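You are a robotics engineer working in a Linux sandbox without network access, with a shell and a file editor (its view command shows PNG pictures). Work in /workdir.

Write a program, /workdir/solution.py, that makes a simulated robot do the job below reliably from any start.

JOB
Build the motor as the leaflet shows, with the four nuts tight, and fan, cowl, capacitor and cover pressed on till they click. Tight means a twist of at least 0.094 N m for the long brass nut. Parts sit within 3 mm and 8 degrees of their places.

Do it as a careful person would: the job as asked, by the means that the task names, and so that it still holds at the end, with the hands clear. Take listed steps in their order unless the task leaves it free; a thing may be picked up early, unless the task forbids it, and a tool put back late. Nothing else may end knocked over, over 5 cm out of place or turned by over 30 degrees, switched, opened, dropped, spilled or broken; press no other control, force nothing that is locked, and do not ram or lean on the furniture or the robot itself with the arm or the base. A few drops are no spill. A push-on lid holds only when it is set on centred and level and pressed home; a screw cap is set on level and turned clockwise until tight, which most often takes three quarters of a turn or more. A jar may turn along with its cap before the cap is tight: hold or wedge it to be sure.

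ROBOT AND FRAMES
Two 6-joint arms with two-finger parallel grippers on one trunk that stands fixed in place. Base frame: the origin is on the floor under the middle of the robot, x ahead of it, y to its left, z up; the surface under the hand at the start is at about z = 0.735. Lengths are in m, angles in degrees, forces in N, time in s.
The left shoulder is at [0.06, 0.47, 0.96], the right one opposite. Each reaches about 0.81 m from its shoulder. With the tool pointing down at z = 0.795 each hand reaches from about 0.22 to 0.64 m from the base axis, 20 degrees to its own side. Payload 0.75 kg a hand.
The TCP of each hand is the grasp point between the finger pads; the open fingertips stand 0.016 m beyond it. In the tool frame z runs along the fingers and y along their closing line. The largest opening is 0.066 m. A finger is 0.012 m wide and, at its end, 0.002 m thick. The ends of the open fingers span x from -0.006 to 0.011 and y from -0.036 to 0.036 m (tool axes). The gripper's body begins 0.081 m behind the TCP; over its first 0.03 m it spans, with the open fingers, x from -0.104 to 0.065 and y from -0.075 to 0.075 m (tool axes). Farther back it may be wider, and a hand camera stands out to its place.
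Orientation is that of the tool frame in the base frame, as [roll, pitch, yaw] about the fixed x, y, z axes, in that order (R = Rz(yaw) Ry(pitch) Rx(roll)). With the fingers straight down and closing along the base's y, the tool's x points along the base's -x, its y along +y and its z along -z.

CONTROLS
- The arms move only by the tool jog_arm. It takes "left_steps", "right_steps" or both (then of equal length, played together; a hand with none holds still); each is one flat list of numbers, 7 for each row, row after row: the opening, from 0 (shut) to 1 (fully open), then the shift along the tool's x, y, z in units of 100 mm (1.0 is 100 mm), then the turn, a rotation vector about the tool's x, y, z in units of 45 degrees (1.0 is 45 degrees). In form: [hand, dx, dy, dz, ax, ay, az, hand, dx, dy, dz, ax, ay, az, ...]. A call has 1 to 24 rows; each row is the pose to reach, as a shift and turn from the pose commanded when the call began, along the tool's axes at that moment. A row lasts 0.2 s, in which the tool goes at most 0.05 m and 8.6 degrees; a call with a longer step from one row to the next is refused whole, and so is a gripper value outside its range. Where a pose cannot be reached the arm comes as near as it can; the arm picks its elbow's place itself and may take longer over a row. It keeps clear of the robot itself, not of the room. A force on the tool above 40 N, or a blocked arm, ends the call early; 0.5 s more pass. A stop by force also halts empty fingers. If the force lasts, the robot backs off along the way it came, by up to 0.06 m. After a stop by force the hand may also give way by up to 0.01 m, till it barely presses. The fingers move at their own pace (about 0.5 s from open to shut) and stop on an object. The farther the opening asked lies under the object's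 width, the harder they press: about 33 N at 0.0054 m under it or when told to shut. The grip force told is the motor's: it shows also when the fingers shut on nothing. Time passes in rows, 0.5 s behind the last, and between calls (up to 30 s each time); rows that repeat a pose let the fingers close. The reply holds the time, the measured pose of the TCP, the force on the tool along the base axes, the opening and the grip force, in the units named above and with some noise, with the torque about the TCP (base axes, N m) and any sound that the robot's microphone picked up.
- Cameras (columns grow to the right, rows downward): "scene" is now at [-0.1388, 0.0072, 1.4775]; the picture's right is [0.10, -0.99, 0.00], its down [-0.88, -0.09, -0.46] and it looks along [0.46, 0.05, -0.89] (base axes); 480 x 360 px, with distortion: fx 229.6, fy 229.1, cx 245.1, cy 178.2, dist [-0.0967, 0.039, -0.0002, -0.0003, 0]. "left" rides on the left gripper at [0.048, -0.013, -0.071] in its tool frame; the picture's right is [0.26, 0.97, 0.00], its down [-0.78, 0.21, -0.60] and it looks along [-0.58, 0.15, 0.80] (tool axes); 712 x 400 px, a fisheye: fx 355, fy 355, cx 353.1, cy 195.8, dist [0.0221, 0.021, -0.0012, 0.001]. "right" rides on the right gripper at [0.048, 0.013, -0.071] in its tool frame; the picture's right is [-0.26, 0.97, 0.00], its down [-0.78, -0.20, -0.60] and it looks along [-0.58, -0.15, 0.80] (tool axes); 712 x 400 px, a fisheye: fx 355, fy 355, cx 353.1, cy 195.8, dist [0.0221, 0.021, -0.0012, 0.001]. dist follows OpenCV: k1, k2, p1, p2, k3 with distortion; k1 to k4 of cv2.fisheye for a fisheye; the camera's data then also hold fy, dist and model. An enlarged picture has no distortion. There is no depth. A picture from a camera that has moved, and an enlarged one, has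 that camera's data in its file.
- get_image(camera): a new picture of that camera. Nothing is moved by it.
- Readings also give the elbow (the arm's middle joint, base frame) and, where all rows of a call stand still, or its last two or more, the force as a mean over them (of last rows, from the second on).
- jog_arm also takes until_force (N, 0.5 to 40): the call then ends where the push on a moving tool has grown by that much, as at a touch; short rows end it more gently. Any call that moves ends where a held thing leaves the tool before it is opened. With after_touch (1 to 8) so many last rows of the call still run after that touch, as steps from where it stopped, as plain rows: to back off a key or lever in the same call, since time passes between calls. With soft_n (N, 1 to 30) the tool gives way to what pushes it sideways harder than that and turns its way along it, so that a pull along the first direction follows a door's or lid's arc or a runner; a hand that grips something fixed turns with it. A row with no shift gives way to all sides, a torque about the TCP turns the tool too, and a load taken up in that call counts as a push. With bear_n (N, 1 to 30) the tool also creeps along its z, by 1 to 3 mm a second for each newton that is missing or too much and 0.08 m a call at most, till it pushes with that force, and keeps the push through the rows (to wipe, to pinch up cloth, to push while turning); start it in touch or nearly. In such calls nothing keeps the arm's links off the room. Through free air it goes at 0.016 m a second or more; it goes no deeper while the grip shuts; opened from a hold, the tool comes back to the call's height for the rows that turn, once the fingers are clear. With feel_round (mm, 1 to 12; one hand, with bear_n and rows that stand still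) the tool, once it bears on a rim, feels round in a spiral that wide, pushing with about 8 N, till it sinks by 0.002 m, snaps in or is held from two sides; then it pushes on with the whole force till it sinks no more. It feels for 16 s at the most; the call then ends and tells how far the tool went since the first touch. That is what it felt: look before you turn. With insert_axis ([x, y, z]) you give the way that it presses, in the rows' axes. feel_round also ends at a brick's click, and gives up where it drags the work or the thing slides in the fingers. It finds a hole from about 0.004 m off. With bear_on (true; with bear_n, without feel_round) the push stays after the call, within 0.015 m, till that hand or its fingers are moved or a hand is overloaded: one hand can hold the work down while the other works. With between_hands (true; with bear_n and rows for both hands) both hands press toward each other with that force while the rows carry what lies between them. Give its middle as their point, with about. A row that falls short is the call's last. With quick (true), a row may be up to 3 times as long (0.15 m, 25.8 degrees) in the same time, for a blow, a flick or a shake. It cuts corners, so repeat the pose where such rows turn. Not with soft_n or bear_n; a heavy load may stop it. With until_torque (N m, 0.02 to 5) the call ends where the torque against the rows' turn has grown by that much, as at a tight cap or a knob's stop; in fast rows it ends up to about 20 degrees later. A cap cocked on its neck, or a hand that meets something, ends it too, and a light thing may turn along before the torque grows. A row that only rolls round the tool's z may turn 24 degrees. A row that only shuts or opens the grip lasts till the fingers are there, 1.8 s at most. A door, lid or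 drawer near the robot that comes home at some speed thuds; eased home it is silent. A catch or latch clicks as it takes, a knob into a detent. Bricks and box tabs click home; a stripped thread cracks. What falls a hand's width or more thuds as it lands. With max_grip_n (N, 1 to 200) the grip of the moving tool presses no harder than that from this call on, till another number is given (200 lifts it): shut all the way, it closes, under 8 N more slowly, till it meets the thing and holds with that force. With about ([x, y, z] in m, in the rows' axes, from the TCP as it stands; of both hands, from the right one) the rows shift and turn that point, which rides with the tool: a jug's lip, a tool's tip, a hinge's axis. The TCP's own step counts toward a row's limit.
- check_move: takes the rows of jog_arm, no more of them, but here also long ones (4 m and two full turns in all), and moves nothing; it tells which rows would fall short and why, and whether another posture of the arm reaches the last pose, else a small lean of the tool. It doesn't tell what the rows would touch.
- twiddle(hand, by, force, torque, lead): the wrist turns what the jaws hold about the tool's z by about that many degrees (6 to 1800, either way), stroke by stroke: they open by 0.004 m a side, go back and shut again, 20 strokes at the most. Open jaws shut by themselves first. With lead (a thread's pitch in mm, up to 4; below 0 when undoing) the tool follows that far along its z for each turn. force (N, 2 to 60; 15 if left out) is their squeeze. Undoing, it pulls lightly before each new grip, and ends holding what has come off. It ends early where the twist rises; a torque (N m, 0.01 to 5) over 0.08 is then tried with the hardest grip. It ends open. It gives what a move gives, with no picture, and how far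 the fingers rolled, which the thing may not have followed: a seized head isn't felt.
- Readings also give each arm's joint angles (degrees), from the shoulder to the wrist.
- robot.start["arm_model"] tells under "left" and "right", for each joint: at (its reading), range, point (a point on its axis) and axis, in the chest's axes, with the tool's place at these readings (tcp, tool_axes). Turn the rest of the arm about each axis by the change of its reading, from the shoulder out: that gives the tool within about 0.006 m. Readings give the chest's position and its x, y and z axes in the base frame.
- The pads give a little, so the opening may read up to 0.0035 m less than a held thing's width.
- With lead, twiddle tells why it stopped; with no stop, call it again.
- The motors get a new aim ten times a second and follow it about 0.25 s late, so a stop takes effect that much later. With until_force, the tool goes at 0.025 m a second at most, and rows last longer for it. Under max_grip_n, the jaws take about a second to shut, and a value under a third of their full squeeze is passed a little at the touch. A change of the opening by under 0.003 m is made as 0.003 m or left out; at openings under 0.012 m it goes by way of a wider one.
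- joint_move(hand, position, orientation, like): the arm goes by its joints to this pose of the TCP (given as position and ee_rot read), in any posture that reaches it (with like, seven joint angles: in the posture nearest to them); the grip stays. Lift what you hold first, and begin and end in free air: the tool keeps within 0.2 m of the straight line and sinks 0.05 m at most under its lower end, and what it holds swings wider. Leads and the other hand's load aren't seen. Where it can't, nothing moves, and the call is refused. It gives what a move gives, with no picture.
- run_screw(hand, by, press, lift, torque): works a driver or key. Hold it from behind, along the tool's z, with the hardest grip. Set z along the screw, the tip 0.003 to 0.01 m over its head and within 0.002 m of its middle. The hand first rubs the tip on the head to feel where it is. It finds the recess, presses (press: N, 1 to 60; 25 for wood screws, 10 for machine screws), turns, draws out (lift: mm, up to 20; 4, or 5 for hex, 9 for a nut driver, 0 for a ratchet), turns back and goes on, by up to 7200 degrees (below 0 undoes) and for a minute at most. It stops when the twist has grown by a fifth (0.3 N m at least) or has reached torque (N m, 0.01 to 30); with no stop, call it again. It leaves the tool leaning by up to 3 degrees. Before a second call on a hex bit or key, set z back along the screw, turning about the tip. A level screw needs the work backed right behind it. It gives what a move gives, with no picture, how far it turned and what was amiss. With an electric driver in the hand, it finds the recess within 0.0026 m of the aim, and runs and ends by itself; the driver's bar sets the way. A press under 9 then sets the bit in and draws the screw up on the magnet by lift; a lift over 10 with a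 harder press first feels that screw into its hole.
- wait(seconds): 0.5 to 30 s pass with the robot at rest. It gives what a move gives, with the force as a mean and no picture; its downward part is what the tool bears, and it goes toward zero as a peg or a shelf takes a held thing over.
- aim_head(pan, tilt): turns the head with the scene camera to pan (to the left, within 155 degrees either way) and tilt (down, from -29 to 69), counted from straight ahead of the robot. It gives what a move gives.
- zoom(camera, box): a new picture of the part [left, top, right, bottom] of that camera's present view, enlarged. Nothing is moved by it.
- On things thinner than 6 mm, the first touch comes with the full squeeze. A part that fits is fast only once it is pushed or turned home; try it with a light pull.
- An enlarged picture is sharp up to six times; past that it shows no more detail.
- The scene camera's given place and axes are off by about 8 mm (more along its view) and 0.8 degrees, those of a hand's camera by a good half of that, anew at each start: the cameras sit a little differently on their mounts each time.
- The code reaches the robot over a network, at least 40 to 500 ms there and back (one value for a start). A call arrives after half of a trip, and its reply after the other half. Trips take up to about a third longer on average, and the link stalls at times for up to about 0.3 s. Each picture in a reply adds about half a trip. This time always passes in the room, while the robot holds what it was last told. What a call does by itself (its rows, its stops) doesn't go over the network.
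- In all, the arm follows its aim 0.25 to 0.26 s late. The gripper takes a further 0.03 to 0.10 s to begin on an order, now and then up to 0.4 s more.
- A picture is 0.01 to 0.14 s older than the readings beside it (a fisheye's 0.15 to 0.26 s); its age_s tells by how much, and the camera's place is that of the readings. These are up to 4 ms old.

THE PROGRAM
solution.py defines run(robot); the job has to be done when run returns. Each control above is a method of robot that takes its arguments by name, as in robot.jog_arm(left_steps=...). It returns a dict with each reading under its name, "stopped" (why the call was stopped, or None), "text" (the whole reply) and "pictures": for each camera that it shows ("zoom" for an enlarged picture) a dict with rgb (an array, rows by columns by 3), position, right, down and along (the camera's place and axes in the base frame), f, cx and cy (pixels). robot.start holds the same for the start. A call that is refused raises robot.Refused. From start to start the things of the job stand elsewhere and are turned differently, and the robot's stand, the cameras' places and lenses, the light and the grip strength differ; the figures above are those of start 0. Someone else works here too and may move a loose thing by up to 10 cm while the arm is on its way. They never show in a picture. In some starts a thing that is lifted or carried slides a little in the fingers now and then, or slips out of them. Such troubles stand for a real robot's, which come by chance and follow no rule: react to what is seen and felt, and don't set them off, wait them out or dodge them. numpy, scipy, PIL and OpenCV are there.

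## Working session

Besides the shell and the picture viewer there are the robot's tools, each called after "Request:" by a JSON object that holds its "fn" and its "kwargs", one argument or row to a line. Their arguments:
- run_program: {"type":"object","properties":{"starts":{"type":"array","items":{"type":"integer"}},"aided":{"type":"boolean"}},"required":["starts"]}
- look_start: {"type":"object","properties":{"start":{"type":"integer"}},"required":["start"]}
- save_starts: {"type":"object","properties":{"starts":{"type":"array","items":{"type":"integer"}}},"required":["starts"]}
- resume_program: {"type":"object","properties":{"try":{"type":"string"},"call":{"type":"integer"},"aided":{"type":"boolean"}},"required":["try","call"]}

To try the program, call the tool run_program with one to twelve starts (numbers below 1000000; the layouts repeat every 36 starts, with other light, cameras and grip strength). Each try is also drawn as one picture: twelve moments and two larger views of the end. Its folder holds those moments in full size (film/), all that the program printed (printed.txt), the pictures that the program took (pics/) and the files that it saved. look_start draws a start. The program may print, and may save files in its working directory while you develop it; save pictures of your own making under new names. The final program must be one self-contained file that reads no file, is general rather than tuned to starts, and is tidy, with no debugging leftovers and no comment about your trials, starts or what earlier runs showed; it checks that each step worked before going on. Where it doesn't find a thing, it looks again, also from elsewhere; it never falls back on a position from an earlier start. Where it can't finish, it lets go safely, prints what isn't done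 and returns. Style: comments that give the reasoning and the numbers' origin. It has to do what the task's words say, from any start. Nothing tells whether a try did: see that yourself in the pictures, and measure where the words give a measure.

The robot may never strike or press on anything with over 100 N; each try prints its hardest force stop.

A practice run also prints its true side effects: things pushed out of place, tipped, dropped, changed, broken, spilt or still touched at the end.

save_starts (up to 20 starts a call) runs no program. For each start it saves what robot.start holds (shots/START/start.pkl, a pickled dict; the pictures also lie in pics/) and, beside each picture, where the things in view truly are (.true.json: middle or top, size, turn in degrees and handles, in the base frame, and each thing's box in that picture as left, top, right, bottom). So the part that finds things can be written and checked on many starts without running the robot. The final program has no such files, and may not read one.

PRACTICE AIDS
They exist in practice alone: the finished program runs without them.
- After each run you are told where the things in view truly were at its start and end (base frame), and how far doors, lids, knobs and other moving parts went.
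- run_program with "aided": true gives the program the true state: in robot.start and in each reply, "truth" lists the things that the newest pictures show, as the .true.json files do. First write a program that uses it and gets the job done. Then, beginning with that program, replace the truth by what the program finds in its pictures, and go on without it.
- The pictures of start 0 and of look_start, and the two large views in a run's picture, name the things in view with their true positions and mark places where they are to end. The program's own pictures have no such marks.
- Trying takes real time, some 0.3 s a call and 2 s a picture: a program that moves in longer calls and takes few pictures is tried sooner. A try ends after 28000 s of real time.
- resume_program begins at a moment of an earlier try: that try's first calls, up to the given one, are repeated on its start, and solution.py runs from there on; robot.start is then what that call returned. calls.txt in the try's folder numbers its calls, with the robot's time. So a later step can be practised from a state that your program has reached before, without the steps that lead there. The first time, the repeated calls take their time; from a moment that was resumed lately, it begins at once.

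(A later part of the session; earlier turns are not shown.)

Request:
{"fn": "run_program", "kwargs": {
  "starts": [0,1,2,3,4,5,6,7,8,10,12,13],
  "aided": true
}}

```text
start 0: the program ran to its end; ended at 1901 s after 906 calls; force stops 0; side effects: mo lid is still touched; picture: runs/018_start0/film.png
truly, at the start (base frame, m): wave spring middle [0.267, 0.21, 0.756], turned -90.0 degrees; small ball bearing middle [0.267, 0.27, 0.757], turned -90.0 degrees; small ball bearing middle [0.267, 0.33, 0.757], turned -90.0 degrees; small stator middle [0.416, 0.22, 0.783], turned 41.0 degrees; small rotor middle [0.416, 0.309, 0.81], turned 132.0 degrees; top end shield middle [0.224, 0.099, 0.759], turned -162.0 degrees; tie rod washer middle [0.262, -0.1, 0.756], turned -90.0 degrees; tie rod washer middle [0.262, -0.148, 0.756], turned -90.0 degrees; tie rod washer middle [0.262, -0.196, 0.756], turned -90.0 degrees; tie rod washer middle [0.262, -0.244, 0.756], turned -90.0 degrees; slinger ring middle [0.477, 0.33, 0.755], turned -90.0 degrees; long brass nut middle [0.312, 0.235, 0.756], turned -49.0 degrees; long brass nut middle [0.384, -0.2, 0.756], turned 6.0 degrees; long brass nut middle [0.493, -0.274, 0.756], turned 135.0 degrees; long brass nut middle [0.309, -0.303, 0.756], turned 55.0 degrees; cooling fan middle [0.544, -0.207, 0.754], turned -161.0 degrees
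truly, at the end (base frame, m): wave spring middle [0.392, 0.05, 0.79], turned -76.0 degrees; small ball bearing middle [0.392, 0.05, 0.855], turned -104.0 degrees; small ball bearing middle [0.392, 0.05, 0.794], turned -156.0 degrees; small stator middle [0.392, 0.05, 0.825], turned -12.0 degrees; small rotor middle [0.392, 0.05, 0.828], turned 109.0 degrees; top end shield middle [0.392, 0.05, 0.863], turned 0.0 degrees; tie rod washer middle [0.364, 0.022, 0.868], turned 150.0 degrees; tie rod washer middle [0.42, 0.078, 0.868], turned 150.0 degrees; tie rod washer middle [0.364, 0.079, 0.868], turned 151.0 degrees; tie rod washer middle [0.42, 0.023, 0.868], turned 144.0 degrees; long brass nut middle [0.42, 0.078, 0.883], turned -22.0 degrees; long brass nut middle [0.364, 0.078, 0.883], turned -29.0 degrees; long brass nut middle [0.364, 0.022, 0.883], turned 151.0 degrees; long brass nut middle [0.42, 0.022, 0.883], turned -30.0 degrees; cooling fan middle [0.632, -0.179, 0.742], turned 151.0 degrees; fan cowl middle [0.392, 0.05, 0.884], turned 176.0 degrees
  t=1021 the nut is not where it was
  t=1447 the fan has slipped out of the fingers
  t=1628 the fan has not stayed in its place
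  t=1682 the fan has slipped out of the fingers
  t=1741 the fan has slipped out of the fingers
FAILED fan Trouble('the fan has slipped out of the fingers')
time cap
spri 196, bear 288, stat 386, roto 498, bear 577, shie 675, wash 1007, nuts 1335, ring 1401, cowl 1866
calls 907 real 2310 cpu 187

start 1: the program ran to its end; ended at 1679 s after 1028 calls; force stops 0; side effects: none; picture: runs/018_start1/film.png
truly, at the start (base frame, m): wave spring middle [0.367, 0.21, 0.756], turned -90.0 degrees; small ball bearing middle [0.367, 0.27, 0.757], turned -90.0 degrees; small ball bearing middle [0.367, 0.33, 0.757], turned -90.0 degrees; small stator middle [0.356, 0.138, 0.783], turned -14.0 degrees; small rotor middle [0.518, 0.307, 0.81], turned 17.0 degrees; top end shield middle [0.636, 0.225, 0.759], turned 136.0 degrees; tie rod washer middle [0.362, -0.1, 0.756], turned -90.0 degrees; tie rod washer middle [0.362, -0.148, 0.756], turned -90.0 degrees; tie rod washer middle [0.362, -0.196, 0.756], turned -90.0 degrees; tie rod washer middle [0.362, -0.244, 0.756], turned -90.0 degrees; slinger ring middle [0.577, 0.33, 0.755], turned -90.0 degrees; long brass nut middle [0.393, -0.215, 0.756], turned -38.0 degrees; long brass nut middle [0.637, -0.24, 0.756], turned 98.0 degrees; long brass nut middle [0.337, -0.322, 0.756], turned 6.0 degrees; cooling fan middle [0.479, -0.167, 0.754], turned -153.0 degrees; fan cowl middle [0.611, 0.107, 0.763], turned -105.0 degrees
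truly, at the end (base frame, m): wave spring middle [0.492, 0.051, 0.79], turned 29.0 degrees; small ball bearing middle [0.492, 0.05, 0.855], turned -150.0 degrees; small ball bearing middle [0.492, 0.05, 0.794], turned 122.0 degrees; small stator middle [0.492, 0.05, 0.825], turned -6.0 degrees; small rotor middle [0.492, 0.05, 0.828], turned -7.0 degrees; top end shield middle [0.492, 0.05, 0.863], turned 90.0 degrees; tie rod washer middle [0.52, 0.078, 0.868], turned -105.0 degrees; tie rod washer middle [0.465, 0.022, 0.868], turned -37.0 degrees; tie rod washer middle [0.465, 0.078, 0.868], turned -14.0 degrees; tie rod washer middle [0.52, 0.022, 0.868], turned -22.0 degrees; long brass nut middle [0.464, 0.022, 0.883], turned 84.0 degrees; long brass nut middle [0.464, 0.078, 0.883], turned 142.0 degrees; cooling fan middle [0.494, -0.186, 0.754], turned -152.0 degrees; fan cowl middle [0.492, 0.05, 0.884], turned -39.0 degrees; white capacitor middle [0.615, -0.061, 0.773], turned 15.0 degrees; terminal cover middle [0.361, -0.009, 0.755], turned 46.0 degrees
  t=396 the bearing has slipped out of the fingers
  t=1167 no clear way for the left hand
  t=1167 no clear way for the left hand
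  t=1343 the fan has slipped out of the fingers
  t=1382 the fan has slipped out of the fingers
  t=1423 the fan has slipped out of the fingers
  t=1461 the fan has slipped out of the fingers
FAILED fan Trouble('the fan has slipped out of the fingers')
FAILED cover TypeError("unsupported operand type(s) for +: 'NoneType' and 'float'")
stand_down TypeError("unsupported operand type(s) for +: 'NoneType' and 'float'")
FAILED capacitor TypeError("unsupported operand type(s) for +: 'NoneType' and 'float'")
spri 159, bear 231, stat 292, roto 364, bear 484, shie 540, wash 810, nuts 1244, ring 1305, cowl 1552
calls 1029 real 2268 cpu 252

start 2: the program ran to its end; ended at 1905 s after 962 calls; force stops 0; side effects: none; picture: runs/018_start2/film.png
truly, at the start (base frame, m): wave spring middle [0.367, 0.21, 0.756], turned -90.0 degrees; small ball bearing middle [0.367, 0.27, 0.757], turned -90.0 degrees; small ball bearing middle [0.367, 0.33, 0.757], turned -90.0 degrees; small stator middle [0.512, 0.256, 0.783], turned 65.0 degrees; small rotor middle [0.601, 0.388, 0.81], turned -167.0 degrees; top end shield middle [0.658, 0.029, 0.755], turned -64.0 degrees; tie rod washer middle [0.362, -0.1, 0.756], turned -90.0 degrees; tie rod washer middle [0.362, -0.148, 0.756], turned -90.0 degrees; tie rod washer middle [0.362, -0.196, 0.756], turned -90.0 degrees; tie rod washer middle [0.362, -0.244, 0.756], turned -90.0 degrees; slinger ring middle [0.577, 0.33, 0.755], turned -90.0 degrees; long brass nut middle [0.624, 0.145, 0.756], turned 172.0 degrees; long brass nut middle [0.333, -0.018, 0.756], turned 48.0 degrees; long brass nut middle [0.452, -0.2, 0.756], turned -105.0 degrees; long brass nut middle [0.292, -0.123, 0.742], turned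 64.0 degrees; cooling fan middle [0.59, -0.086, 0.754], turned -153.0 degrees
truly, at the end (base frame, m): wave spring middle [0.492, 0.05, 0.79], turned 37.0 degrees; small ball bearing middle [0.492, 0.05, 0.794], turned 13.0 degrees; small ball bearing middle [0.492, 0.05, 0.855], turned -35.0 degrees; small stator middle [0.492, 0.05, 0.825], turned 117.0 degrees; small rotor middle [0.492, 0.05, 0.828], turned 155.0 degrees; top end shield middle [0.492, 0.05, 0.863], turned -180.0 degrees; tie rod washer middle [0.52, 0.078, 0.868], turned -120.0 degrees; tie rod washer middle [0.464, 0.022, 0.868], turned 150.0 degrees; tie rod washer middle [0.458, 0.159, 0.748], turned -165.0 degrees; tie rod washer middle [0.52, 0.022, 0.868], turned 157.0 degrees; slinger ring middle [0.492, 0.05, 0.877], turned -96.0 degrees; long brass nut middle [0.464, 0.022, 0.883], turned 157.0 degrees; long brass nut middle [0.52, 0.078, 0.883], turned 43.0 degrees; long brass nut middle [0.464, 0.078, 0.883], turned -150.0 degrees; long brass nut middle [0.52, 0.022, 0.883], turned 158.0 degrees; cooling fan middle [0.62, -0.059, 0.754], turned -145.0 degrees
  t=1379 the nut has shifted in the fingers
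  t=1386 the nut has shifted in the fingers
  t=1648 the fan has slipped out of the fingers
  t=1706 the fan has slipped out of the fingers
  t=1753 the fan has slipped out of the fingers
  t=1807 the fan has slipped out of the fingers
FAILED fan Trouble('the fan has slipped out of the fingers')
time cap
spri 216, bear 354, stat 456, roto 552, bear 624, shie 791, wash 1102, nuts 1536, ring 1608
calls 963 real 2351 cpu 210

start 3: the program ran to its end; ended at 1888 s after 1152 calls; force stops 0; side effects: none; picture: runs/018_start3/film.png
truly, at the start (base frame, m): wave spring middle [0.317, 0.26, 0.756], turned -90.0 degrees; small ball bearing middle [0.317, 0.32, 0.757], turned -90.0 degrees; small ball bearing middle [0.317, 0.38, 0.757], turned -90.0 degrees; small stator middle [0.593, 0.017, 0.783], turned -117.0 degrees; small rotor middle [0.387, 0.474, 0.81], turned -90.0 degrees; top end shield middle [0.576, 0.138, 0.759], turned 92.0 degrees; tie rod washer middle [0.312, -0.05, 0.756], turned -90.0 degrees; tie rod washer middle [0.312, -0.098, 0.756], turned -90.0 degrees; tie rod washer middle [0.312, -0.146, 0.756], turned -90.0 degrees; tie rod washer middle [0.312, -0.194, 0.756], turned -90.0 degrees; slinger ring middle [0.527, 0.38, 0.755], turned -90.0 degrees; long brass nut middle [0.386, -0.018, 0.756], turned -151.0 degrees; long brass nut middle [0.52, -0.017, 0.756], turned -61.0 degrees; long brass nut middle [0.259, -0.16, 0.744], turned 103.0 degrees; long brass nut middle [0.328, -0.015, 0.756], turned -105.0 degrees; cooling fan middle [0.296, -0.278, 0.754], turned -138.0 degrees
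truly, at the end (base frame, m): wave spring middle [0.442, 0.1, 0.79], turned 120.0 degrees; small ball bearing middle [0.442, 0.1, 0.794], turned -149.0 degrees; small ball bearing middle [0.442, 0.1, 0.855], turned -120.0 degrees; small stator middle [0.443, 0.101, 0.825], turned -64.0 degrees; small rotor middle [0.442, 0.1, 0.828], turned -135.0 degrees; top end shield middle [0.443, 0.1, 0.863], turned 90.0 degrees; tie rod washer middle [0.47, 0.129, 0.868], turned -103.0 degrees; tie rod washer middle [0.414, 0.072, 0.868], turned -117.0 degrees; tie rod washer middle [0.414, 0.128, 0.868], turned 175.0 degrees; tie rod washer middle [0.47, 0.073, 0.868], turned 166.0 degrees; slinger ring middle [0.442, 0.101, 0.877], turned -127.0 degrees; long brass nut middle [0.414, 0.072, 0.883], turned -143.0 degrees; long brass nut middle [0.414, 0.128, 0.883], turned -172.0 degrees; long brass nut middle [0.47, 0.128, 0.883], turned -67.0 degrees; cooling fan middle [0.3, -0.293, 0.754], turned -139.0 degrees; fan cowl middle [0.443, 0.1, 0.884], turned 151.0 degrees
  t=305 the left arm was stopped: stopped in row 6 (left hand): the arm was blocked; the commanded pose is now the measured one
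  t=1143 the fan has slipped out of the fingers
  t=1187 the fan has slipped out of the fingers
  t=1241 the fan has slipped out of the fingers
  t=1284 the fan has slipped out of the fingers
FAILED fan Trouble('the fan has slipped out of the fingers')
  t=1510 the cover is stuck short of its place
  t=1636 the cover is stuck short of its place
  t=1677 the cover does not come out with a light pull
  t=1777 the cover is stuck short of its place
FAILED cover Trouble('the cover is stuck short of its place')
spri 186, bear 254, stat 340, roto 407, bear 477, shie 546, wash 825, nuts 1051, ring 1104, cowl 1389, capa 1876
calls 1153 real 2661 cpu 218

start 4: the program ran to its end; ended at 249 s after 190 calls; force stops 0; side effects: mo stator is still touched; picture: runs/018_start4/film.png
truly, at the start (base frame, m): wave spring middle [0.417, 0.16, 0.756], turned -90.0 degrees; small ball bearing middle [0.417, 0.22, 0.757], turned -90.0 degrees; small ball bearing middle [0.417, 0.28, 0.757], turned -90.0 degrees; small stator middle [0.66, 0.074, 0.783], turned 40.0 degrees; small rotor middle [0.639, 0.345, 0.81], turned 41.0 degrees; top end shield middle [0.532, 0.181, 0.759], turned -131.0 degrees; tie rod washer middle [0.412, -0.15, 0.756], turned -90.0 degrees; tie rod washer middle [0.412, -0.198, 0.756], turned -90.0 degrees; tie rod washer middle [0.412, -0.246, 0.756], turned -90.0 degrees; tie rod washer middle [0.412, -0.294, 0.756], turned -90.0 degrees; slinger ring middle [0.627, 0.28, 0.755], turned -90.0 degrees; long brass nut middle [0.382, 0.097, 0.756], turned 123.0 degrees; long brass nut middle [0.568, -0.214, 0.756], turned -14.0 degrees; long brass nut middle [0.639, -0.176, 0.756], turned 13.0 degrees; long brass nut middle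 [0.378, -0.367, 0.756], turned 161.0 degrees; cooling fan middle [0.385, -0.089, 0.754], turned 55.0 degrees
truly, at the end (base frame, m): wave spring middle [0.542, 0.0, 0.79], turned -150.0 degrees; small ball bearing middle [0.542, 0.0, 0.795], turned 150.0 degrees; small ball bearing middle [0.417, 0.28, 0.757], turned -90.0 degrees; small stator middle [0.327, 0.479, 1.02], turned 97.0 degrees; small rotor middle [0.639, 0.345, 0.81], turned 41.0 degrees; top end shield middle [0.532, 0.181, 0.759], turned -131.0 degrees; tie rod washer middle [0.412, -0.15, 0.756], turned -90.0 degrees; tie rod washer middle [0.412, -0.198, 0.756], turned -90.0 degrees; tie rod washer middle [0.412, -0.246, 0.756], turned -90.0 degrees; tie rod washer middle [0.412, -0.294, 0.756], turned -90.0 degrees; slinger ring middle [0.627, 0.28, 0.755], turned -90.0 degrees; long brass nut middle [0.382, 0.097, 0.756], turned 123.0 degrees; long brass nut middle [0.378, -0.367, 0.756], turned 161.0 degrees; cooling fan middle [0.385, -0.089, 0.754], turned 55.0 degrees; fan cowl middle [0.694, -0.29, 0.763], turned 98.0 degrees; white capacitor middle [0.624, -0.212, 0.773], turned 171.0 degrees
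  t=230 out of the left arm's reach
  t=230 out of the left arm's reach
  t=235 out of the left arm's reach
  t=235 out of the left arm's reach
FAILED stator Trouble("out of the left arm's reach")
stand_down Trouble("out of the left arm's reach")
  t=235 out of the left arm's reach
  t=235 out of the left arm's reach
  t=235 out of the left arm's reach
  t=235 out of the left arm's reach
FAILED cover Trouble("out of the left arm's reach")
stand_down Trouble("out of the left arm's reach")
  t=235 out of the left arm's reach
  t=235 out of the left arm's reach
  t=235 out of the left arm's reach
  t=235 out of the left arm's reach
FAILED capacitor Trouble("out of the left arm's reach")
stand_down Trouble("out of the left arm's reach")
spri 140, bear 203
ile "solution.py", line 2135, in set_aside
    self.move(arm, arm.posture(plan.tool(spot.clear)))
                   ~~~~~~~~~~~^^^^^^^^^^^^^^^^^^^^^^^
  File "solution.py", line 806, in posture
    raise Trouble(f"out of the {self.side} arm's reach")
<run_path>.Trouble: out of the left arm's reach

calls 191 real 445 cpu 50

start 5: the program ran to its end; ended at 1901 s after 1115 calls; force stops 0; side effects: mo lid is still touched; picture: runs/018_start5/film.png
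truly, at the start (base frame, m): wave spring middle [0.417, 0.11, 0.756], turned -90.0 degrees; small ball bearing middle [0.417, 0.17, 0.757], turned -90.0 degrees; small ball bearing middle [0.417, 0.23, 0.757], turned -90.0 degrees; small stator middle [0.401, 0.052, 0.783], turned -174.0 degrees; small rotor middle [0.638, 0.321, 0.81], turned 45.0 degrees; top end shield middle [0.682, 0.151, 0.759], turned 107.0 degrees; tie rod washer middle [0.412, -0.2, 0.756], turned -90.0 degrees; tie rod washer middle [0.412, -0.248, 0.756], turned -90.0 degrees; tie rod washer middle [0.412, -0.296, 0.756], turned -90.0 degrees; tie rod washer middle [0.412, -0.344, 0.756], turned -90.0 degrees; slinger ring middle [0.627, 0.23, 0.755], turned -90.0 degrees; long brass nut middle [0.666, -0.093, 0.756], turned 40.0 degrees; long brass nut middle [0.533, 0.068, 0.756], turned -24.0 degrees; long brass nut middle [0.351, -0.277, 0.741], turned 66.0 degrees; long brass nut middle [0.446, -0.267, 0.756], turned 135.0 degrees; cooling fan middle [0.407, -0.071, 0.754], turned -42.0 degrees
truly, at the end (base frame, m): wave spring middle [0.542, -0.049, 0.79], turned 0.0 degrees; small ball bearing middle [0.542, -0.05, 0.855], turned 166.0 degrees; small ball bearing middle [0.542, -0.05, 0.794], turned 0.0 degrees; small stator middle [0.542, -0.05, 0.825], turned 156.0 degrees; small rotor middle [0.542, -0.051, 0.828], turned -53.0 degrees; top end shield middle [0.542, -0.05, 0.863], turned 90.0 degrees; tie rod washer middle [0.57, -0.023, 0.868], turned -44.0 degrees; tie rod washer middle [0.514, -0.078, 0.868], turned -15.0 degrees; tie rod washer middle [0.514, -0.022, 0.868], turned 135.0 degrees; tie rod washer middle [0.57, -0.078, 0.868], turned 145.0 degrees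; slinger ring middle [0.542, -0.051, 0.877], turned -179.0 degrees; long brass nut middle [0.57, -0.078, 0.883], turned 26.0 degrees; long brass nut middle [0.514, -0.022, 0.883], turned -17.0 degrees; long brass nut middle [0.514, -0.078, 0.883], turned -150.0 degrees; long brass nut middle [0.57, -0.022, 0.883], turned -116.0 degrees; cooling fan middle [0.443, -0.05, 0.754], turned -45.0 degrees
  t=1167 the fan has slipped out of the fingers
  t=1214 the fan has slipped out of the fingers
  t=1262 the fan has slipped out of the fingers
  t=1308 the fan has slipped out of the fingers
FAILED fan Trouble('the fan has slipped out of the fingers')
  t=1549 the cover is stuck short of its place
  t=1666 the cover is stuck short of its place
  t=1843 the cover is stuck short of its place
time cap
spri 170, bear 254, stat 324, roto 392, bear 476, shie 545, wash 793, nuts 1057, ring 1128, cowl 1407
calls 1116 real 2647 cpu 191

start 6: the program ran to its end; ended at 1901 s after 1138 calls; force stops 0; side effects: none; picture: runs/018_start6/film.png
truly, at the start (base frame, m): wave spring middle [0.367, 0.16, 0.756], turned -90.0 degrees; small ball bearing middle [0.367, 0.22, 0.757], turned -90.0 degrees; small ball bearing middle [0.367, 0.28, 0.757], turned -90.0 degrees; small stator middle [0.665, 0.012, 0.779], turned 87.0 degrees; small rotor middle [0.63, 0.361, 0.81], turned -176.0 degrees; top end shield middle [0.632, 0.18, 0.759], turned -56.0 degrees; tie rod washer middle [0.362, -0.15, 0.756], turned -90.0 degrees; tie rod washer middle [0.362, -0.198, 0.756], turned -90.0 degrees; tie rod washer middle [0.362, -0.246, 0.756], turned -90.0 degrees; tie rod washer middle [0.362, -0.294, 0.756], turned -90.0 degrees; slinger ring middle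 [0.577, 0.28, 0.755], turned -90.0 degrees; long brass nut middle [0.335, -0.026, 0.756], turned 38.0 degrees; long brass nut middle [0.294, -0.064, 0.741], turned 132.0 degrees; long brass nut middle [0.636, -0.219, 0.756], turned 172.0 degrees; cooling fan middle [0.531, -0.262, 0.754], turned -110.0 degrees; fan cowl middle [0.427, -0.362, 0.763], turned -68.0 degrees
truly, at the end (base frame, m): wave spring middle [0.492, 0.0, 0.79], turned 27.0 degrees; small ball bearing middle [0.492, 0.0, 0.855], turned -7.0 degrees; small ball bearing middle [0.492, 0.0, 0.794], turned 2.0 degrees; small stator middle [0.492, 0.0, 0.825], turned 34.0 degrees; small rotor middle [0.492, 0.0, 0.828], turned 162.0 degrees; top end shield middle [0.492, 0.0, 0.863], turned -90.0 degrees; tie rod washer middle [0.464, -0.029, 0.868], turned -34.0 degrees; tie rod washer middle [0.464, 0.028, 0.868], turned 142.0 degrees; tie rod washer middle [0.52, 0.027, 0.868], turned 155.0 degrees; tie rod washer middle [0.502, -0.047, 0.76], turned 168.0 degrees; slinger ring middle [0.492, 0.0, 0.877], turned -98.0 degrees; long brass nut middle [0.52, 0.028, 0.883], turned 105.0 degrees; long brass nut middle [0.52, -0.028, 0.883], turned -88.0 degrees; long brass nut middle [0.464, 0.028, 0.883], turned 68.0 degrees; long brass nut middle [0.464, -0.028, 0.883], turned -157.0 degrees; cooling fan middle [0.574, -0.257, 0.754], turned -113.0 degrees
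  t=286 the stator has shifted in the fingers
  t=485 the top end shield is not where it was
  t=1235 the fan has slipped out of the fingers
  t=1372 the fan has not stayed in its place
  t=1410 the fan has slipped out of the fingers
  t=1448 the fan has slipped out of the fingers
FAILED fan Trouble('the fan has slipped out of the fingers')
  t=1647 the cover is stuck short of its place
time cap
spri 153, bear 220, stat 311, roto 377, bear 470, shie 578, wash 856, nuts 1112, ring 1195, cowl 1530, cove 1738, capa 1901
calls 1139 real 2663 cpu 245

start 7: the program ran to its end; ended at 1902 s after 925 calls; force stops 0; side effects: mo lid is still touched; picture: runs/018_start7/film.png
truly, at the start (base frame, m): wave spring middle [0.417, 0.11, 0.756], turned -90.0 degrees; small ball bearing middle [0.417, 0.17, 0.757], turned -90.0 degrees; small ball bearing middle [0.417, 0.23, 0.757], turned -90.0 degrees; small stator middle [0.408, 0.025, 0.783], turned -6.0 degrees; small rotor middle [0.53, 0.26, 0.81], turned -84.0 degrees; top end shield middle [0.691, 0.302, 0.759], turned -122.0 degrees; tie rod washer middle [0.412, -0.2, 0.756], turned -90.0 degrees; tie rod washer middle [0.412, -0.248, 0.756], turned -90.0 degrees; tie rod washer middle [0.412, -0.296, 0.756], turned -90.0 degrees; tie rod washer middle [0.412, -0.344, 0.756], turned -90.0 degrees; slinger ring middle [0.627, 0.23, 0.755], turned -90.0 degrees; long brass nut middle [0.491, 0.108, 0.756], turned -147.0 degrees; long brass nut middle [0.408, -0.043, 0.756], turned -44.0 degrees; long brass nut middle [0.37, -0.105, 0.756], turned -180.0 degrees; cooling fan middle [0.67, -0.181, 0.754], turned -117.0 degrees; fan cowl middle [0.62, -0.308, 0.763], turned 143.0 degrees
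truly, at the end (base frame, m): wave spring middle [0.542, -0.05, 0.79], turned -134.0 degrees; small ball bearing middle [0.542, -0.049, 0.855], turned 166.0 degrees; small ball bearing middle [0.542, -0.05, 0.794], turned 158.0 degrees; small stator middle [0.542, -0.049, 0.825], turned -88.0 degrees; small rotor middle [0.542, -0.05, 0.828], turned -30.0 degrees; top end shield middle [0.542, -0.049, 0.863], turned -180.0 degrees; tie rod washer middle [0.57, -0.021, 0.868], turned -23.0 degrees; tie rod washer middle [0.515, -0.078, 0.868], turned -37.0 degrees; tie rod washer middle [0.515, -0.022, 0.868], turned 146.0 degrees; tie rod washer middle [0.571, -0.077, 0.868], turned 150.0 degrees; slinger ring middle [0.542, -0.049, 0.877], turned -54.0 degrees; long brass nut middle [0.514, -0.022, 0.883], turned -78.0 degrees; long brass nut middle [0.626, -0.079, 0.756], turned -51.0 degrees; long brass nut middle [0.514, -0.078, 0.883], turned -45.0 degrees; long brass nut middle [0.57, -0.022, 0.883], turned 76.0 degrees; cooling fan middle [0.705, -0.166, 0.751], turned -127.0 degrees
  t=1265 no nut is to be had
  t=1318 no nut is to be had
  t=1370 no nut is to be had
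  t=1428 no nut is to be had
FAILED nuts Trouble('no nut is to be had')
  t=1560 the fan has slipped out of the fingers
  t=1617 the fan has slipped out of the fingers
  t=1648 no fan is to be had
  t=1672 no fan is to be had
FAILED fan Trouble('no fan is to be had')
time cap
spri 166, bear 333, stat 428, roto 521, bear 606, shie 679, wash 1016, ring 1517, cowl 1808
calls 926 real 2505 cpu 285

start 8: the program ran to its end; ended at 1564 s after 1025 calls; force stops 0; side effects: none; picture: runs/018_start8/film.png
truly, at the start (base frame, m): wave spring middle [0.317, 0.16, 0.756], turned -90.0 degrees; small ball bearing middle [0.317, 0.22, 0.757], turned -90.0 degrees; small ball bearing middle [0.317, 0.28, 0.757], turned -90.0 degrees; small stator middle [0.474, 0.2, 0.783], turned 100.0 degrees; small rotor middle [0.457, 0.305, 0.81], turned -155.0 degrees; top end shield middle [0.609, 0.213, 0.755], turned 168.0 degrees; tie rod washer middle [0.312, -0.15, 0.756], turned -90.0 degrees; tie rod washer middle [0.312, -0.198, 0.756], turned -90.0 degrees; tie rod washer middle [0.312, -0.246, 0.756], turned -90.0 degrees; tie rod washer middle [0.312, -0.294, 0.756], turned -90.0 degrees; slinger ring middle [0.527, 0.28, 0.755], turned -90.0 degrees; long brass nut middle [0.259, -0.336, 0.744], turned -105.0 degrees; long brass nut middle [0.437, -0.121, 0.756], turned 120.0 degrees; long brass nut middle [0.279, 0.003, 0.756], turned -96.0 degrees; long brass nut middle [0.45, -0.238, 0.756], turned -164.0 degrees; cooling fan middle [0.582, 0.028, 0.754], turned 43.0 degrees
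truly, at the end (base frame, m): wave spring middle [0.442, 0.0, 0.79], turned 34.0 degrees; small ball bearing middle [0.442, 0.0, 0.794], turned 150.0 degrees; small ball bearing middle [0.442, 0.0, 0.855], turned 178.0 degrees; small stator middle [0.442, 0.0, 0.825], turned 17.0 degrees; top end shield middle [0.443, 0.0, 0.863], turned 180.0 degrees; tie rod washer middle [0.471, 0.028, 0.868], turned 135.0 degrees; tie rod washer middle [0.415, -0.028, 0.868], turned -39.0 degrees; tie rod washer middle [0.415, 0.028, 0.868], turned 154.0 degrees; tie rod washer middle [0.47, -0.028, 0.868], turned -67.0 degrees; slinger ring middle [0.442, 0.0, 0.877], turned -136.0 degrees; long brass nut middle [0.47, -0.028, 0.883], turned 143.0 degrees; long brass nut middle [0.414, 0.028, 0.883], turned 82.0 degrees; long brass nut middle [0.47, 0.028, 0.883], turned -16.0 degrees; long brass nut middle [0.414, -0.028, 0.883], turned -155.0 degrees; cooling fan middle [0.605, 0.011, 0.751], turned 48.0 degrees; fan cowl middle [0.443, 0.0, 0.884], turned -119.0 degrees
  t=301 the rotor has slipped out of the fingers
  t=797 the washer has slipped out of the fingers
  t=1200 the fan has slipped out of the fingers
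  t=1242 the fan has slipped out of the fingers
  t=1277 the fan has slipped out of the fingers
  t=1296 no fan is to be had
FAILED fan Trouble('no fan is to be had')
  t=1324 the cowl has shifted in the fingers
spri 150, bear 216, stat 280, roto 386, bear 457, shie 514, wash 881, nuts 1094, ring 1161, cowl 1374, cove 1447, capa 1555
calls 1026 real 2264 cpu 190

start 10: the program ran to its end; ended at 1901 s after 1177 calls; force stops 0; side effects: none; picture: runs/018_start10/film.png
truly, at the start (base frame, m): wave spring middle [0.367, 0.21, 0.756], turned -90.0 degrees; small ball bearing middle [0.367, 0.27, 0.757], turned -90.0 degrees; small ball bearing middle [0.367, 0.33, 0.757], turned -90.0 degrees; small stator middle [0.362, -0.001, 0.783], turned 30.0 degrees; small rotor middle [0.553, 0.408, 0.81], turned 97.0 degrees; top end shield middle [0.602, 0.165, 0.759], turned -113.0 degrees; tie rod washer middle [0.362, -0.1, 0.756], turned -90.0 degrees; tie rod washer middle [0.362, -0.148, 0.756], turned -90.0 degrees; tie rod washer middle [0.362, -0.196, 0.756], turned -90.0 degrees; tie rod washer middle [0.362, -0.244, 0.756], turned -90.0 degrees; slinger ring middle [0.577, 0.33, 0.755], turned -90.0 degrees; long brass nut middle [0.405, 0.198, 0.756], turned 65.0 degrees; long brass nut middle [0.32, 0.065, 0.756], turned -50.0 degrees; long brass nut middle [0.32, -0.215, 0.756], turned 97.0 degrees; cooling fan middle [0.472, -0.139, 0.754], turned -102.0 degrees; fan cowl middle [0.577, -0.168, 0.763], turned -23.0 degrees
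truly, at the end (base frame, m): wave spring middle [0.492, 0.049, 0.79], turned -151.0 degrees; small ball bearing middle [0.492, 0.05, 0.794], turned 136.0 degrees; small ball bearing middle [0.492, 0.05, 0.855], turned -176.0 degrees; small stator middle [0.492, 0.05, 0.825], turned 90.0 degrees; small rotor middle [0.492, 0.05, 0.828], turned 57.0 degrees; top end shield middle [0.493, 0.05, 0.863], turned -90.0 degrees; tie rod washer middle [0.52, 0.078, 0.868], turned -99.0 degrees; tie rod washer middle [0.464, 0.022, 0.868], turned -8.0 degrees; tie rod washer middle [0.464, 0.078, 0.868], turned 162.0 degrees; tie rod washer middle [0.52, 0.022, 0.868], turned 143.0 degrees; slinger ring middle [0.492, 0.05, 0.877], turned -128.0 degrees; long brass nut middle [0.464, 0.022, 0.883], turned 47.0 degrees; long brass nut middle [0.52, 0.022, 0.883], turned 15.0 degrees; long brass nut middle [0.52, 0.078, 0.883], turned -74.0 degrees; long brass nut middle [0.464, 0.078, 0.883], turned 46.0 degrees; cooling fan middle [0.485, -0.096, 0.754], turned -104.0 degrees
  t=372 the rotor has shifted in the fingers
  t=993 no clear way for the left hand
  t=1005 no clear way for the left hand
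  t=1019 no clear way for the left hand
  t=1176 the fan has slipped out of the fingers
  t=1221 the fan has slipped out of the fingers
  t=1265 the fan has slipped out of the fingers
  t=1309 the fan has slipped out of the fingers
FAILED fan Trouble('the fan has slipped out of the fingers')
  t=1528 the cover is stuck short of its place
  t=1683 the cover is stuck short of its place
  t=1868 the cover is stuck short of its place
time cap
spri 168, bear 276, stat 337, roto 406, bear 494, shie 588, wash 824, nuts 1086, ring 1141, cowl 1425
calls 1178 real 2694 cpu 206

start 12: the program ran to its end; ended at 1544 s after 896 calls; force stops 0; side effects: none; picture: runs/018_start12/film.png
truly, at the start (base frame, m): wave spring middle [0.367, 0.11, 0.756], turned -90.0 degrees; small ball bearing middle [0.367, 0.17, 0.757], turned -90.0 degrees; small ball bearing middle [0.367, 0.23, 0.757], turned -90.0 degrees; small stator middle [0.328, 0.0, 0.783], turned 9.0 degrees; small rotor middle [0.437, 0.298, 0.81], turned -7.0 degrees; top end shield middle [0.46, 0.113, 0.759], turned -16.0 degrees; tie rod washer middle [0.362, -0.2, 0.756], turned -90.0 degrees; tie rod washer middle [0.362, -0.248, 0.756], turned -90.0 degrees; tie rod washer middle [0.362, -0.296, 0.756], turned -90.0 degrees; tie rod washer middle [0.362, -0.344, 0.756], turned -90.0 degrees; slinger ring middle [0.577, 0.23, 0.755], turned -90.0 degrees; long brass nut middle [0.341, 0.069, 0.756], turned 166.0 degrees; long brass nut middle [0.363, -0.17, 0.756], turned -17.0 degrees; long brass nut middle [0.443, -0.34, 0.756], turned -147.0 degrees; long brass nut middle [0.616, -0.381, 0.756], turned -128.0 degrees; cooling fan middle [0.651, -0.234, 0.753], turned -124.0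 degrees
truly, at the end (base frame, m): wave spring middle [0.492, -0.05, 0.79], turned 33.0 degrees; small ball bearing middle [0.492, -0.05, 0.794], turned 153.0 degrees; small ball bearing middle [0.492, -0.05, 0.855], turned 149.0 degrees; small stator middle [0.492, -0.05, 0.825], turned -66.0 degrees; top end shield middle [0.492, -0.05, 0.863], turned 0.0 degrees; tie rod washer middle [0.52, -0.078, 0.868], turned 165.0 degrees; tie rod washer middle [0.52, -0.022, 0.868], turned 135.0 degrees; tie rod washer middle [0.464, -0.078, 0.868], turned -44.0 degrees; tie rod washer middle [0.464, -0.022, 0.868], turned 142.0 degrees; slinger ring middle [0.492, -0.05, 0.877], turned 176.0 degrees; long brass nut middle [0.52, -0.022, 0.883], turned 135.0 degrees; long brass nut middle [0.464, -0.078, 0.883], turned -36.0 degrees; long brass nut middle [0.52, -0.078, 0.883], turned 136.0 degrees; long brass nut middle [0.464, -0.022, 0.883], turned -97.0 degrees; cooling fan middle [0.675, -0.231, 0.742], turned -138.0 degrees; fan cowl middle [0.492, -0.05, 0.884], turned 73.0 degrees
  t=1057 the fan has slipped out of the fingers
  t=1104 the fan has slipped out of the fingers
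  t=1138 the fan has slipped out of the fingers
  t=1157 no fan is to be had
FAILED fan Trouble('no fan is to be had')
  t=1347 no clear way for the right hand
  t=1347 no clear way for the right hand
spri 157, bear 221, stat 283, roto 359, bear 422, shie 484, wash 747, nuts 951, ring 1018, cowl 1245, cove 1455, capa 1534
calls 897 real 2150 cpu 221

start 13: the program ran to its end; ended at 1901 s after 1134 calls; force stops 0; side effects: mo lid is still touched; mo lid does not stay where it was left; picture: runs/018_start13/film.png
truly, at the start (base frame, m): wave spring middle [0.367, 0.11, 0.756], turned -90.0 degrees; small ball bearing middle [0.367, 0.17, 0.757], turned -90.0 degrees; small ball bearing middle [0.367, 0.23, 0.757], turned -90.0 degrees; small stator middle [0.639, 0.207, 0.783], turned -11.0 degrees; small rotor middle [0.523, 0.258, 0.81], turned 13.0 degrees; top end shield middle [0.637, 0.014, 0.759], turned -40.0 degrees; tie rod washer middle [0.362, -0.2, 0.756], turned -90.0 degrees; tie rod washer middle [0.362, -0.248, 0.756], turned -90.0 degrees; tie rod washer middle [0.362, -0.296, 0.756], turned -90.0 degrees; tie rod washer middle [0.362, -0.344, 0.756], turned -90.0 degrees; slinger ring middle [0.577, 0.23, 0.755], turned -90.0 degrees; long brass nut middle [0.369, -0.373, 0.756], turned 32.0 degrees; long brass nut middle [0.307, -0.198, 0.744], turned 61.0 degrees; long brass nut middle [0.333, -0.35, 0.756], turned -82.0 degrees; long brass nut middle [0.655, -0.15, 0.744], turned -173.0 degrees; cooling fan middle [0.511, -0.19, 0.754], turned -80.0 degrees
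truly, at the end (base frame, m): wave spring middle [0.492, -0.05, 0.79], turned 24.0 degrees; small ball bearing middle [0.492, -0.05, 0.794], turned 156.0 degrees; small ball bearing middle [0.371, 0.237, 0.758], turned -85.0 degrees; small stator middle [0.492, -0.05, 0.825], turned -26.0 degrees; small rotor middle [0.492, -0.05, 0.828], turned 65.0 degrees; top end shield middle [0.492, -0.05, 0.863], turned -90.0 degrees; tie rod washer middle [0.52, -0.022, 0.868], turned 144.0 degrees; tie rod washer middle [0.464, -0.078, 0.868], turned -27.0 degrees; tie rod washer middle [0.464, -0.022, 0.868], turned 135.0 degrees; tie rod washer middle [0.52, -0.078, 0.868], turned -23.0 degrees; slinger ring middle [0.492, -0.05, 0.877], turned -42.0 degrees; long brass nut middle [0.52, -0.022, 0.883], turned -46.0 degrees; long brass nut middle [0.464, -0.022, 0.883], turned 142.0 degrees; long brass nut middle [0.464, -0.078, 0.883], turned 16.0 degrees; long brass nut middle [0.52, -0.078, 0.883], turned -165.0 degrees; cooling fan middle [0.545, -0.174, 0.754], turned -79.0 degrees
  t=392 the bearing has slipped out of the fingers
  t=509 no bearing is to be seen
  t=559 the bearing is not where it was
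  t=597 the bearing is not where it was
FAILED upper bearing Trouble('the bearing is not where it was')
  t=1031 the nut is not where it was
  t=1378 the fan has slipped out of the fingers
  t=1446 the fan has slipped out of the fingers
  t=1664 the fan has not stayed in its place
  t=1734 the fan has slipped out of the fingers
FAILED fan Trouble('the fan has slipped out of the fingers')
time cap
spri 145, bear 235, stat 292, roto 353, shie 654, wash 956, nuts 1282, ring 1342, cowl 1825
calls 1135 real 2439 cpu 229
```

```bash
cd /workdir && cat pr.sh && for s in 3 6; do echo "#### $s"; awk '/===== fan/,/===== cowl/' runs/018_start$s/out.txt | grep -v align | cut -c1-200 | head -70; done
```

```text
#!/bin/bash
# pr.sh RUN_START : printed text without noise
f=$(ls -d /workdir/runs/$1 | tail -1); if [ -f $f/out.txt ]; then cat $f/out.txt; else cat $f/printed.txt; fi | grep -v "joints allow\|it has an f\|align\|^cal \|fingers 0\|fingers 1" | cut -c1-${2:-150}
#### 3
===== fan t=1104 call 665
  plan t=1104 fan right lean 35 head 68 cost 3.5 ahead -23.5
   ! jog_arm {'stops so far': 1}
   ! jog_arm {'stops so far': 1}
   ! jog_arm {'stops so far': 1}
   ! jog_arm {'stops so far': 1}
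   locate [np.float64(0.63), np.float64(0.45), np.float64(0.39)] [-0.18  2.82 -0.27] [0.19 0.07 0.2 ] at [-146.02 -375.55   -0.24] tilt 0.1
  plan t=1118 fan right lean 35 head 68 cost 3.5 ahead -23.5
   ! jog_arm {'stops so far': 1}
   ! jog_arm {'stops so far': 1}
   ! jog_arm {'stops so far': 1}
   ! jog_arm {'stops so far': 1}
   ! jog_arm {'stops so far': 1}
   ! jog_arm {'stops so far': 1}
   ! jog_arm {'stops so far': 1}
   ! jog_arm {'stops so far': 1}
   ! jog_arm {'stops so far': 1}
   ! jog_arm {'stops so far': 1}
   ! jog_arm {'stops so far': 1}
   ! jog_arm {'stops so far': 1}
   ! jog_arm {'stops so far': 1}
   ! jog_arm {'stops so far': 1}
   grip [ 0.63  0.6  -2.99] [-0.71  0.18 -0.14] width 0.0 force 23.1
   ! jog_arm {'stops so far': 1}
   measure 0.21 [ 1.79 -0.07  0.38] [-0.06  1.84 -0.  ] at [-143.01 -375.31   31.8 ] tilt 1.5
   measure 0.21 [ 1.76 -0.1   0.4 ] [-0.15  1.96 -0.  ] at [-143.03 -375.34   31.82] tilt 1.6
  t=1143 the fan has slipped out of the fingers
   ! jog_arm {'stops so far': 1}
   ! wait {'stops so far': 1}
   ! jog_arm {'stops so far': 1}
   ! jog_arm {'stops so far': 1}
survey: missing [] [('cowl', [81, -288, 30], 89), ('cover', [-48, -299, 0], 0), ('fan', [-144, -381, 0], 1), ('capac', [32, -145, 0], 1)]
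  plan t=1152 fan right lean 35 head 68 cost 2.9 ahead -23.5
   ! jog_arm {'stops so far': 1}
   locate [np.float64(0.61), np.float64(0.51), np.float64(0.48)] [-0.18  0.78 -0.17] [ 0.12  0.19 23.77] at [-144.22 -380.05   -0.11] tilt 0.4
  plan t=1160 fan right lean 35 head 68 cost 3.9 ahead -23.5
   ! jog_arm {'stops so far': 1}
   ! jog_arm {'stops so far': 1}
   ! jog_arm {'stops so far': 1}
   ! jog_arm {'stops so far': 1}
   ! jog_arm {'stops so far': 1}
   ! jog_arm {'stops so far': 1}
   ! jog_arm {'stops so far': 1}
   ! jog_arm {'stops so far': 1}
   ! jog_arm {'stops so far': 1}
   ! jog_arm {'stops so far': 1}
   ! jog_arm {'stops so far': 1}
   ! jog_arm {'stops so far': 1}
   ! jog_arm {'stops so far': 1}
   ! jog_arm {'stops so far': 1}
   ! jog_arm {'stops so far': 1}
   grip [ 0.96  0.26 -3.15] [-1.05  0.13 -0.06] width 0.0 force 23.0
   ! jog_arm {'stops so far': 1}
   measure 0.21 [ 0.03 -0.21  0.33] [0.16 0.26 0.  ] at [-142.39 -380.2    31.19] tilt 0.2
   measure 0.25 [-0.12 -0.25  0.32] [ 0.03  0.23 -0.  ] at [-142.54 -380.23   31.17] tilt 0.3
  t=1187 the fan has slipped out of the fingers
   ! jog_arm {'stops so far': 1}
   ! wait {'stops so far': 1}
   ! jog_arm {'stops so far': 1}
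   ! jog_arm {'stops so far': 1}
survey: missing [] [('cowl', [81, -288, 30], 89), ('cover', [-48, -299, 0], 0), ('fan', [-143, -385, 0], 0), ('capac', [32, -145, 0], 1)]
  plan t=1195 fan right lean 35 head 68 cost 3.5 ahead -23.5
   ! jog_arm {'stops so far': 1}
   ! jog_arm {'stops so far': 1}
   locate [np.float64(0.61), np.float64(0.55), np.float64(0.38)] [-0.1   0.09  0.02] [ 0.39  0.38 25.39] at [-143.45 -385.14    0.04] tilt 0.3
  plan t=1205 fan right lean 35 head 68 cost 2.9 ahead -23.5
   ! jog_arm {'stops so far': 1}
   ! jog_arm {'stops so far': 1}
   ! jog_arm {'stops so far': 1}
   ! jog_arm {'stops so far': 1}
#### 6
===== fan t=1195 call 704
  plan t=1195 fan right lean 20 head 45 cost 1.0 ahead -23.5
   locate [np.float64(0.64), np.float64(0.55), np.float64(0.49)] [-1.36  0.6  -0.04] [0.09 0.03 0.32] at [  38.05 -261.66   -0.05] tilt 0.1
  plan t=1209 fan right lean 20 head 45 cost 1.0 ahead -23.5
   grip [-1.31 -0.63  3.1 ] [-0.05 -0.01 -0.05] width 0.0 force 26.1
   measure 0.33 [ 0.69 -1.42  0.75] [ 0.58  0.02 -0.11] at [  42.43 -261.48   33.74] tilt 1.1
   measure 0.27 [ 0.77 -1.39  0.74] [ 0.65 -0.26 -0.27] at [  42.5  -261.45   33.73] tilt 1.3
  t=1235 the fan has slipped out of the fingers
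survey: missing [] [('cowl', [-62, -363, 0], 1), ('cover', [-172, -363, 0], 1), ('fan', [52, -261, 0], 0), ('capac', [145, -67, 0], 1)]
  plan t=1242 fan right lean 20 head 45 cost 1.0 ahead -23.5
   locate [np.float64(0.66), np.float64(0.57), np.float64(0.49)] [-0.18  0.61 -0.19] [0.02 0.17 2.31] at [  51.34 -260.5    -0.2 ] tilt 0.0
  plan t=1251 fan right lean 20 head 45 cost 1.0 ahead -23.5
   grip [ 0.88 -2.48  2.39] [ 0.02  0.01 -0.22] width 0.0 force 22.8
   measure 0.18 [-0.89 -0.91 -0.52] [ 0.5  -0.42  0.46] at [  51.41 -264.17   30.04] tilt 0.5
   measure 0.82 [ -4.01   0.87 -11.81] [ 6.88 44.35 -0.3 ] at [  48.29 -262.39   18.74] tilt 44.9
  carry fan right lean 20 head -8 cost 3.0 ahead -23.5
   track 0.56 [0.62 0.34 0.11] [-0.02 -0.01  0.07] base [-0.1  -0.33]
   measure 0.11 [-0.18  1.59 -4.99] [ 0.56 -2.15 -0.88] at [ -0.51   3.82 167.76] tilt 2.2
   measure 0.17 [ -1.37   2.16 -21.49] [ 3.61 30.13 -5.05] at [ -1.7    4.38 151.26] tilt 30.4
the fan has slipped out of the fingers
   measure 0.32 [-0.04  0.36 13.8 ] [-0.17 -2.74 14.62] at [ -0.04   0.36 147.  ] tilt 2.7
  touch t=1295 fan right lean 30 head 52 cost 1.0
   track 0.45 [-0.22  0.16  0.16] [-0.02  0.06 -0.02] base [-0.1  -0.33]
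    sink [  0.67  -0.61 141.46] short -0.5 [0.4, 0.1, 1.6]
    sink [  0.78  -0.31 136.16] short 0.7 [0.8, 0.9, 1.2]
    sink [  0.26  -0.57 131.76] short 0.1 [0.1, 0.3, 1.8]
    press 6 [ 0.03 -1.43 -3.63] [0.7, 1.3, 9.3]
   measure 0.14 [0.15 0.36 0.  ] [ 0.94 -0.68 11.41] at [  0.15   0.36 133.2 ] tilt 1.2
  touch t=1335 fan right lean 30 head 52 cost 1.0
   track 0.46 [-0.    0.31  0.38] [-0.02  0.06  0.01] base [-0.1  -0.33]
    sink [  0.44   0.03 142.06] short 0.5 [-0.3, 0.1, 1.1]
    sink [  0.3    0.27 135.75] short -0.3 [0.9, 0.3, 1.0]
    sink [  0.03  -0.13 131.16] short -0.5 [0.4, 0.1, 1.1]
    press 6 [ 0.23 -0.32 -3.45] [0.6, 1.5, 10.0]
   measure 0.14 [-0.26  0.64 -0.15] [ 1.62  0.37 11.7 ] at [ -0.26   0.64 133.05] tilt 1.7
survey: missing [] [('cowl', [-62, -363, 0], 1), ('cover', [-172, -363, 0], 1), ('fan', [63, -259, 0], 0), ('capac', [145, -67, 0], 1)]
  t=1372 the fan has not stayed in its place
survey: missing [] [('cowl', [-62, -363, 0], 1), ('cover', [-172, -363, 0], 1), ('fan', [63, -259, 0], 0), ('capac', [145, -67, 0], 1)]
  plan t=1372 fan right lean 20 head 45 cost 1.0 ahead -23.5
   locate [np.float64(0.66), np.float64(0.58), np.float64(0.48)] [-0.18  0.45 -0.06] [ 0.08  0.1  37.2 ] at [  62.82 -258.68   -0.03] tilt 0.1
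  plan t=1384 fan right lean 20 head 45 cost 1.0 ahead -23.5
   grip [ 0.71 -1.38  2.08] [ 0.01  0.01 -0.16] width 0.0 force 24.9
   measure 0.30 [ 0.38 -0.59  0.49] [0.19 0.39 0.27] at [  64.8  -260.88   30.19] tilt 0.2
   measure 0.25 [ 0.36 -0.92  0.56] [0.36 0.32 0.27] at [  64.79 -261.21   30.26] tilt 0.2
  t=1410 the fan has slipped out of the fingers
survey: missing [] [('cowl', [-62, -363, 0], 1), ('cover', [-172, -363, 0], 1), ('fan', [74, -257, 0], 0), ('capac', [145, -67, 0], 1)]
  plan t=1418 fan right lean 20 head 45 cost 1.0 ahead -23.5
   locate [np.float64(0.65), np.float64(0.55), np.float64(0.48)] [-1.83  1.04 -0.16] [ 0.13  0.05 -0.08] at [  72.01 -256.08   -0.16] tilt 0.1
  plan t=1428 fan right lean 20 head 45 cost 1.0 ahead -23.5
   grip [ 0.4  -0.55  0.85] [ 0.12 -0.13 -0.26] width 0.0 force 25.8
   measure 0.22 [-0.14  0.51 -0.45] [-0.56 -0.34  0.24] at [  72.73 -255.71   29.45] tilt 0.7
   measure 0.22 [ 0.14  0.76 -0.48] [-0.7  -0.62  0.24] at [  73.01 -255.46   29.42] tilt 1.0
  t=1448 the fan has slipped out of the fingers
FAILED fan Trouble('the fan has slipped out of the fingers')
Traceback (most recent call last):
  File "solution.py", line 2564, in main
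    for goal in goals: m.persist(lambda attempt: m.put_in(goal,attempt))
                       ~~~~~~~~~^^^^^^^^^^^^^^^^^^^^^^^^^^^^^^^^^^^^^^^^
  File "solution.py", line 2552, in persist
    raise last
  File "solution.py", line 2549, in persist
    return work(attempt)
  File "solution.py", line 2564, in <lambda>
    for goal in goals: m.persist(lambda attempt: m.put_in(goal,attempt))
                                                 ~~~~~~~~^^^^^^^^^^^^^^
  File "solution.py", line 2325, in put_in
    self.insert(self.fetch(goal, afresh=attempt % 3 == 2))
                ~~~~~~~~~~^^^^^^^^^^^^^^^^^^^^^^^^^^^^^^^
  File "solution.py", line 2079, in fetch
    plan = self.plan_load(arm, goal, afresh)
```

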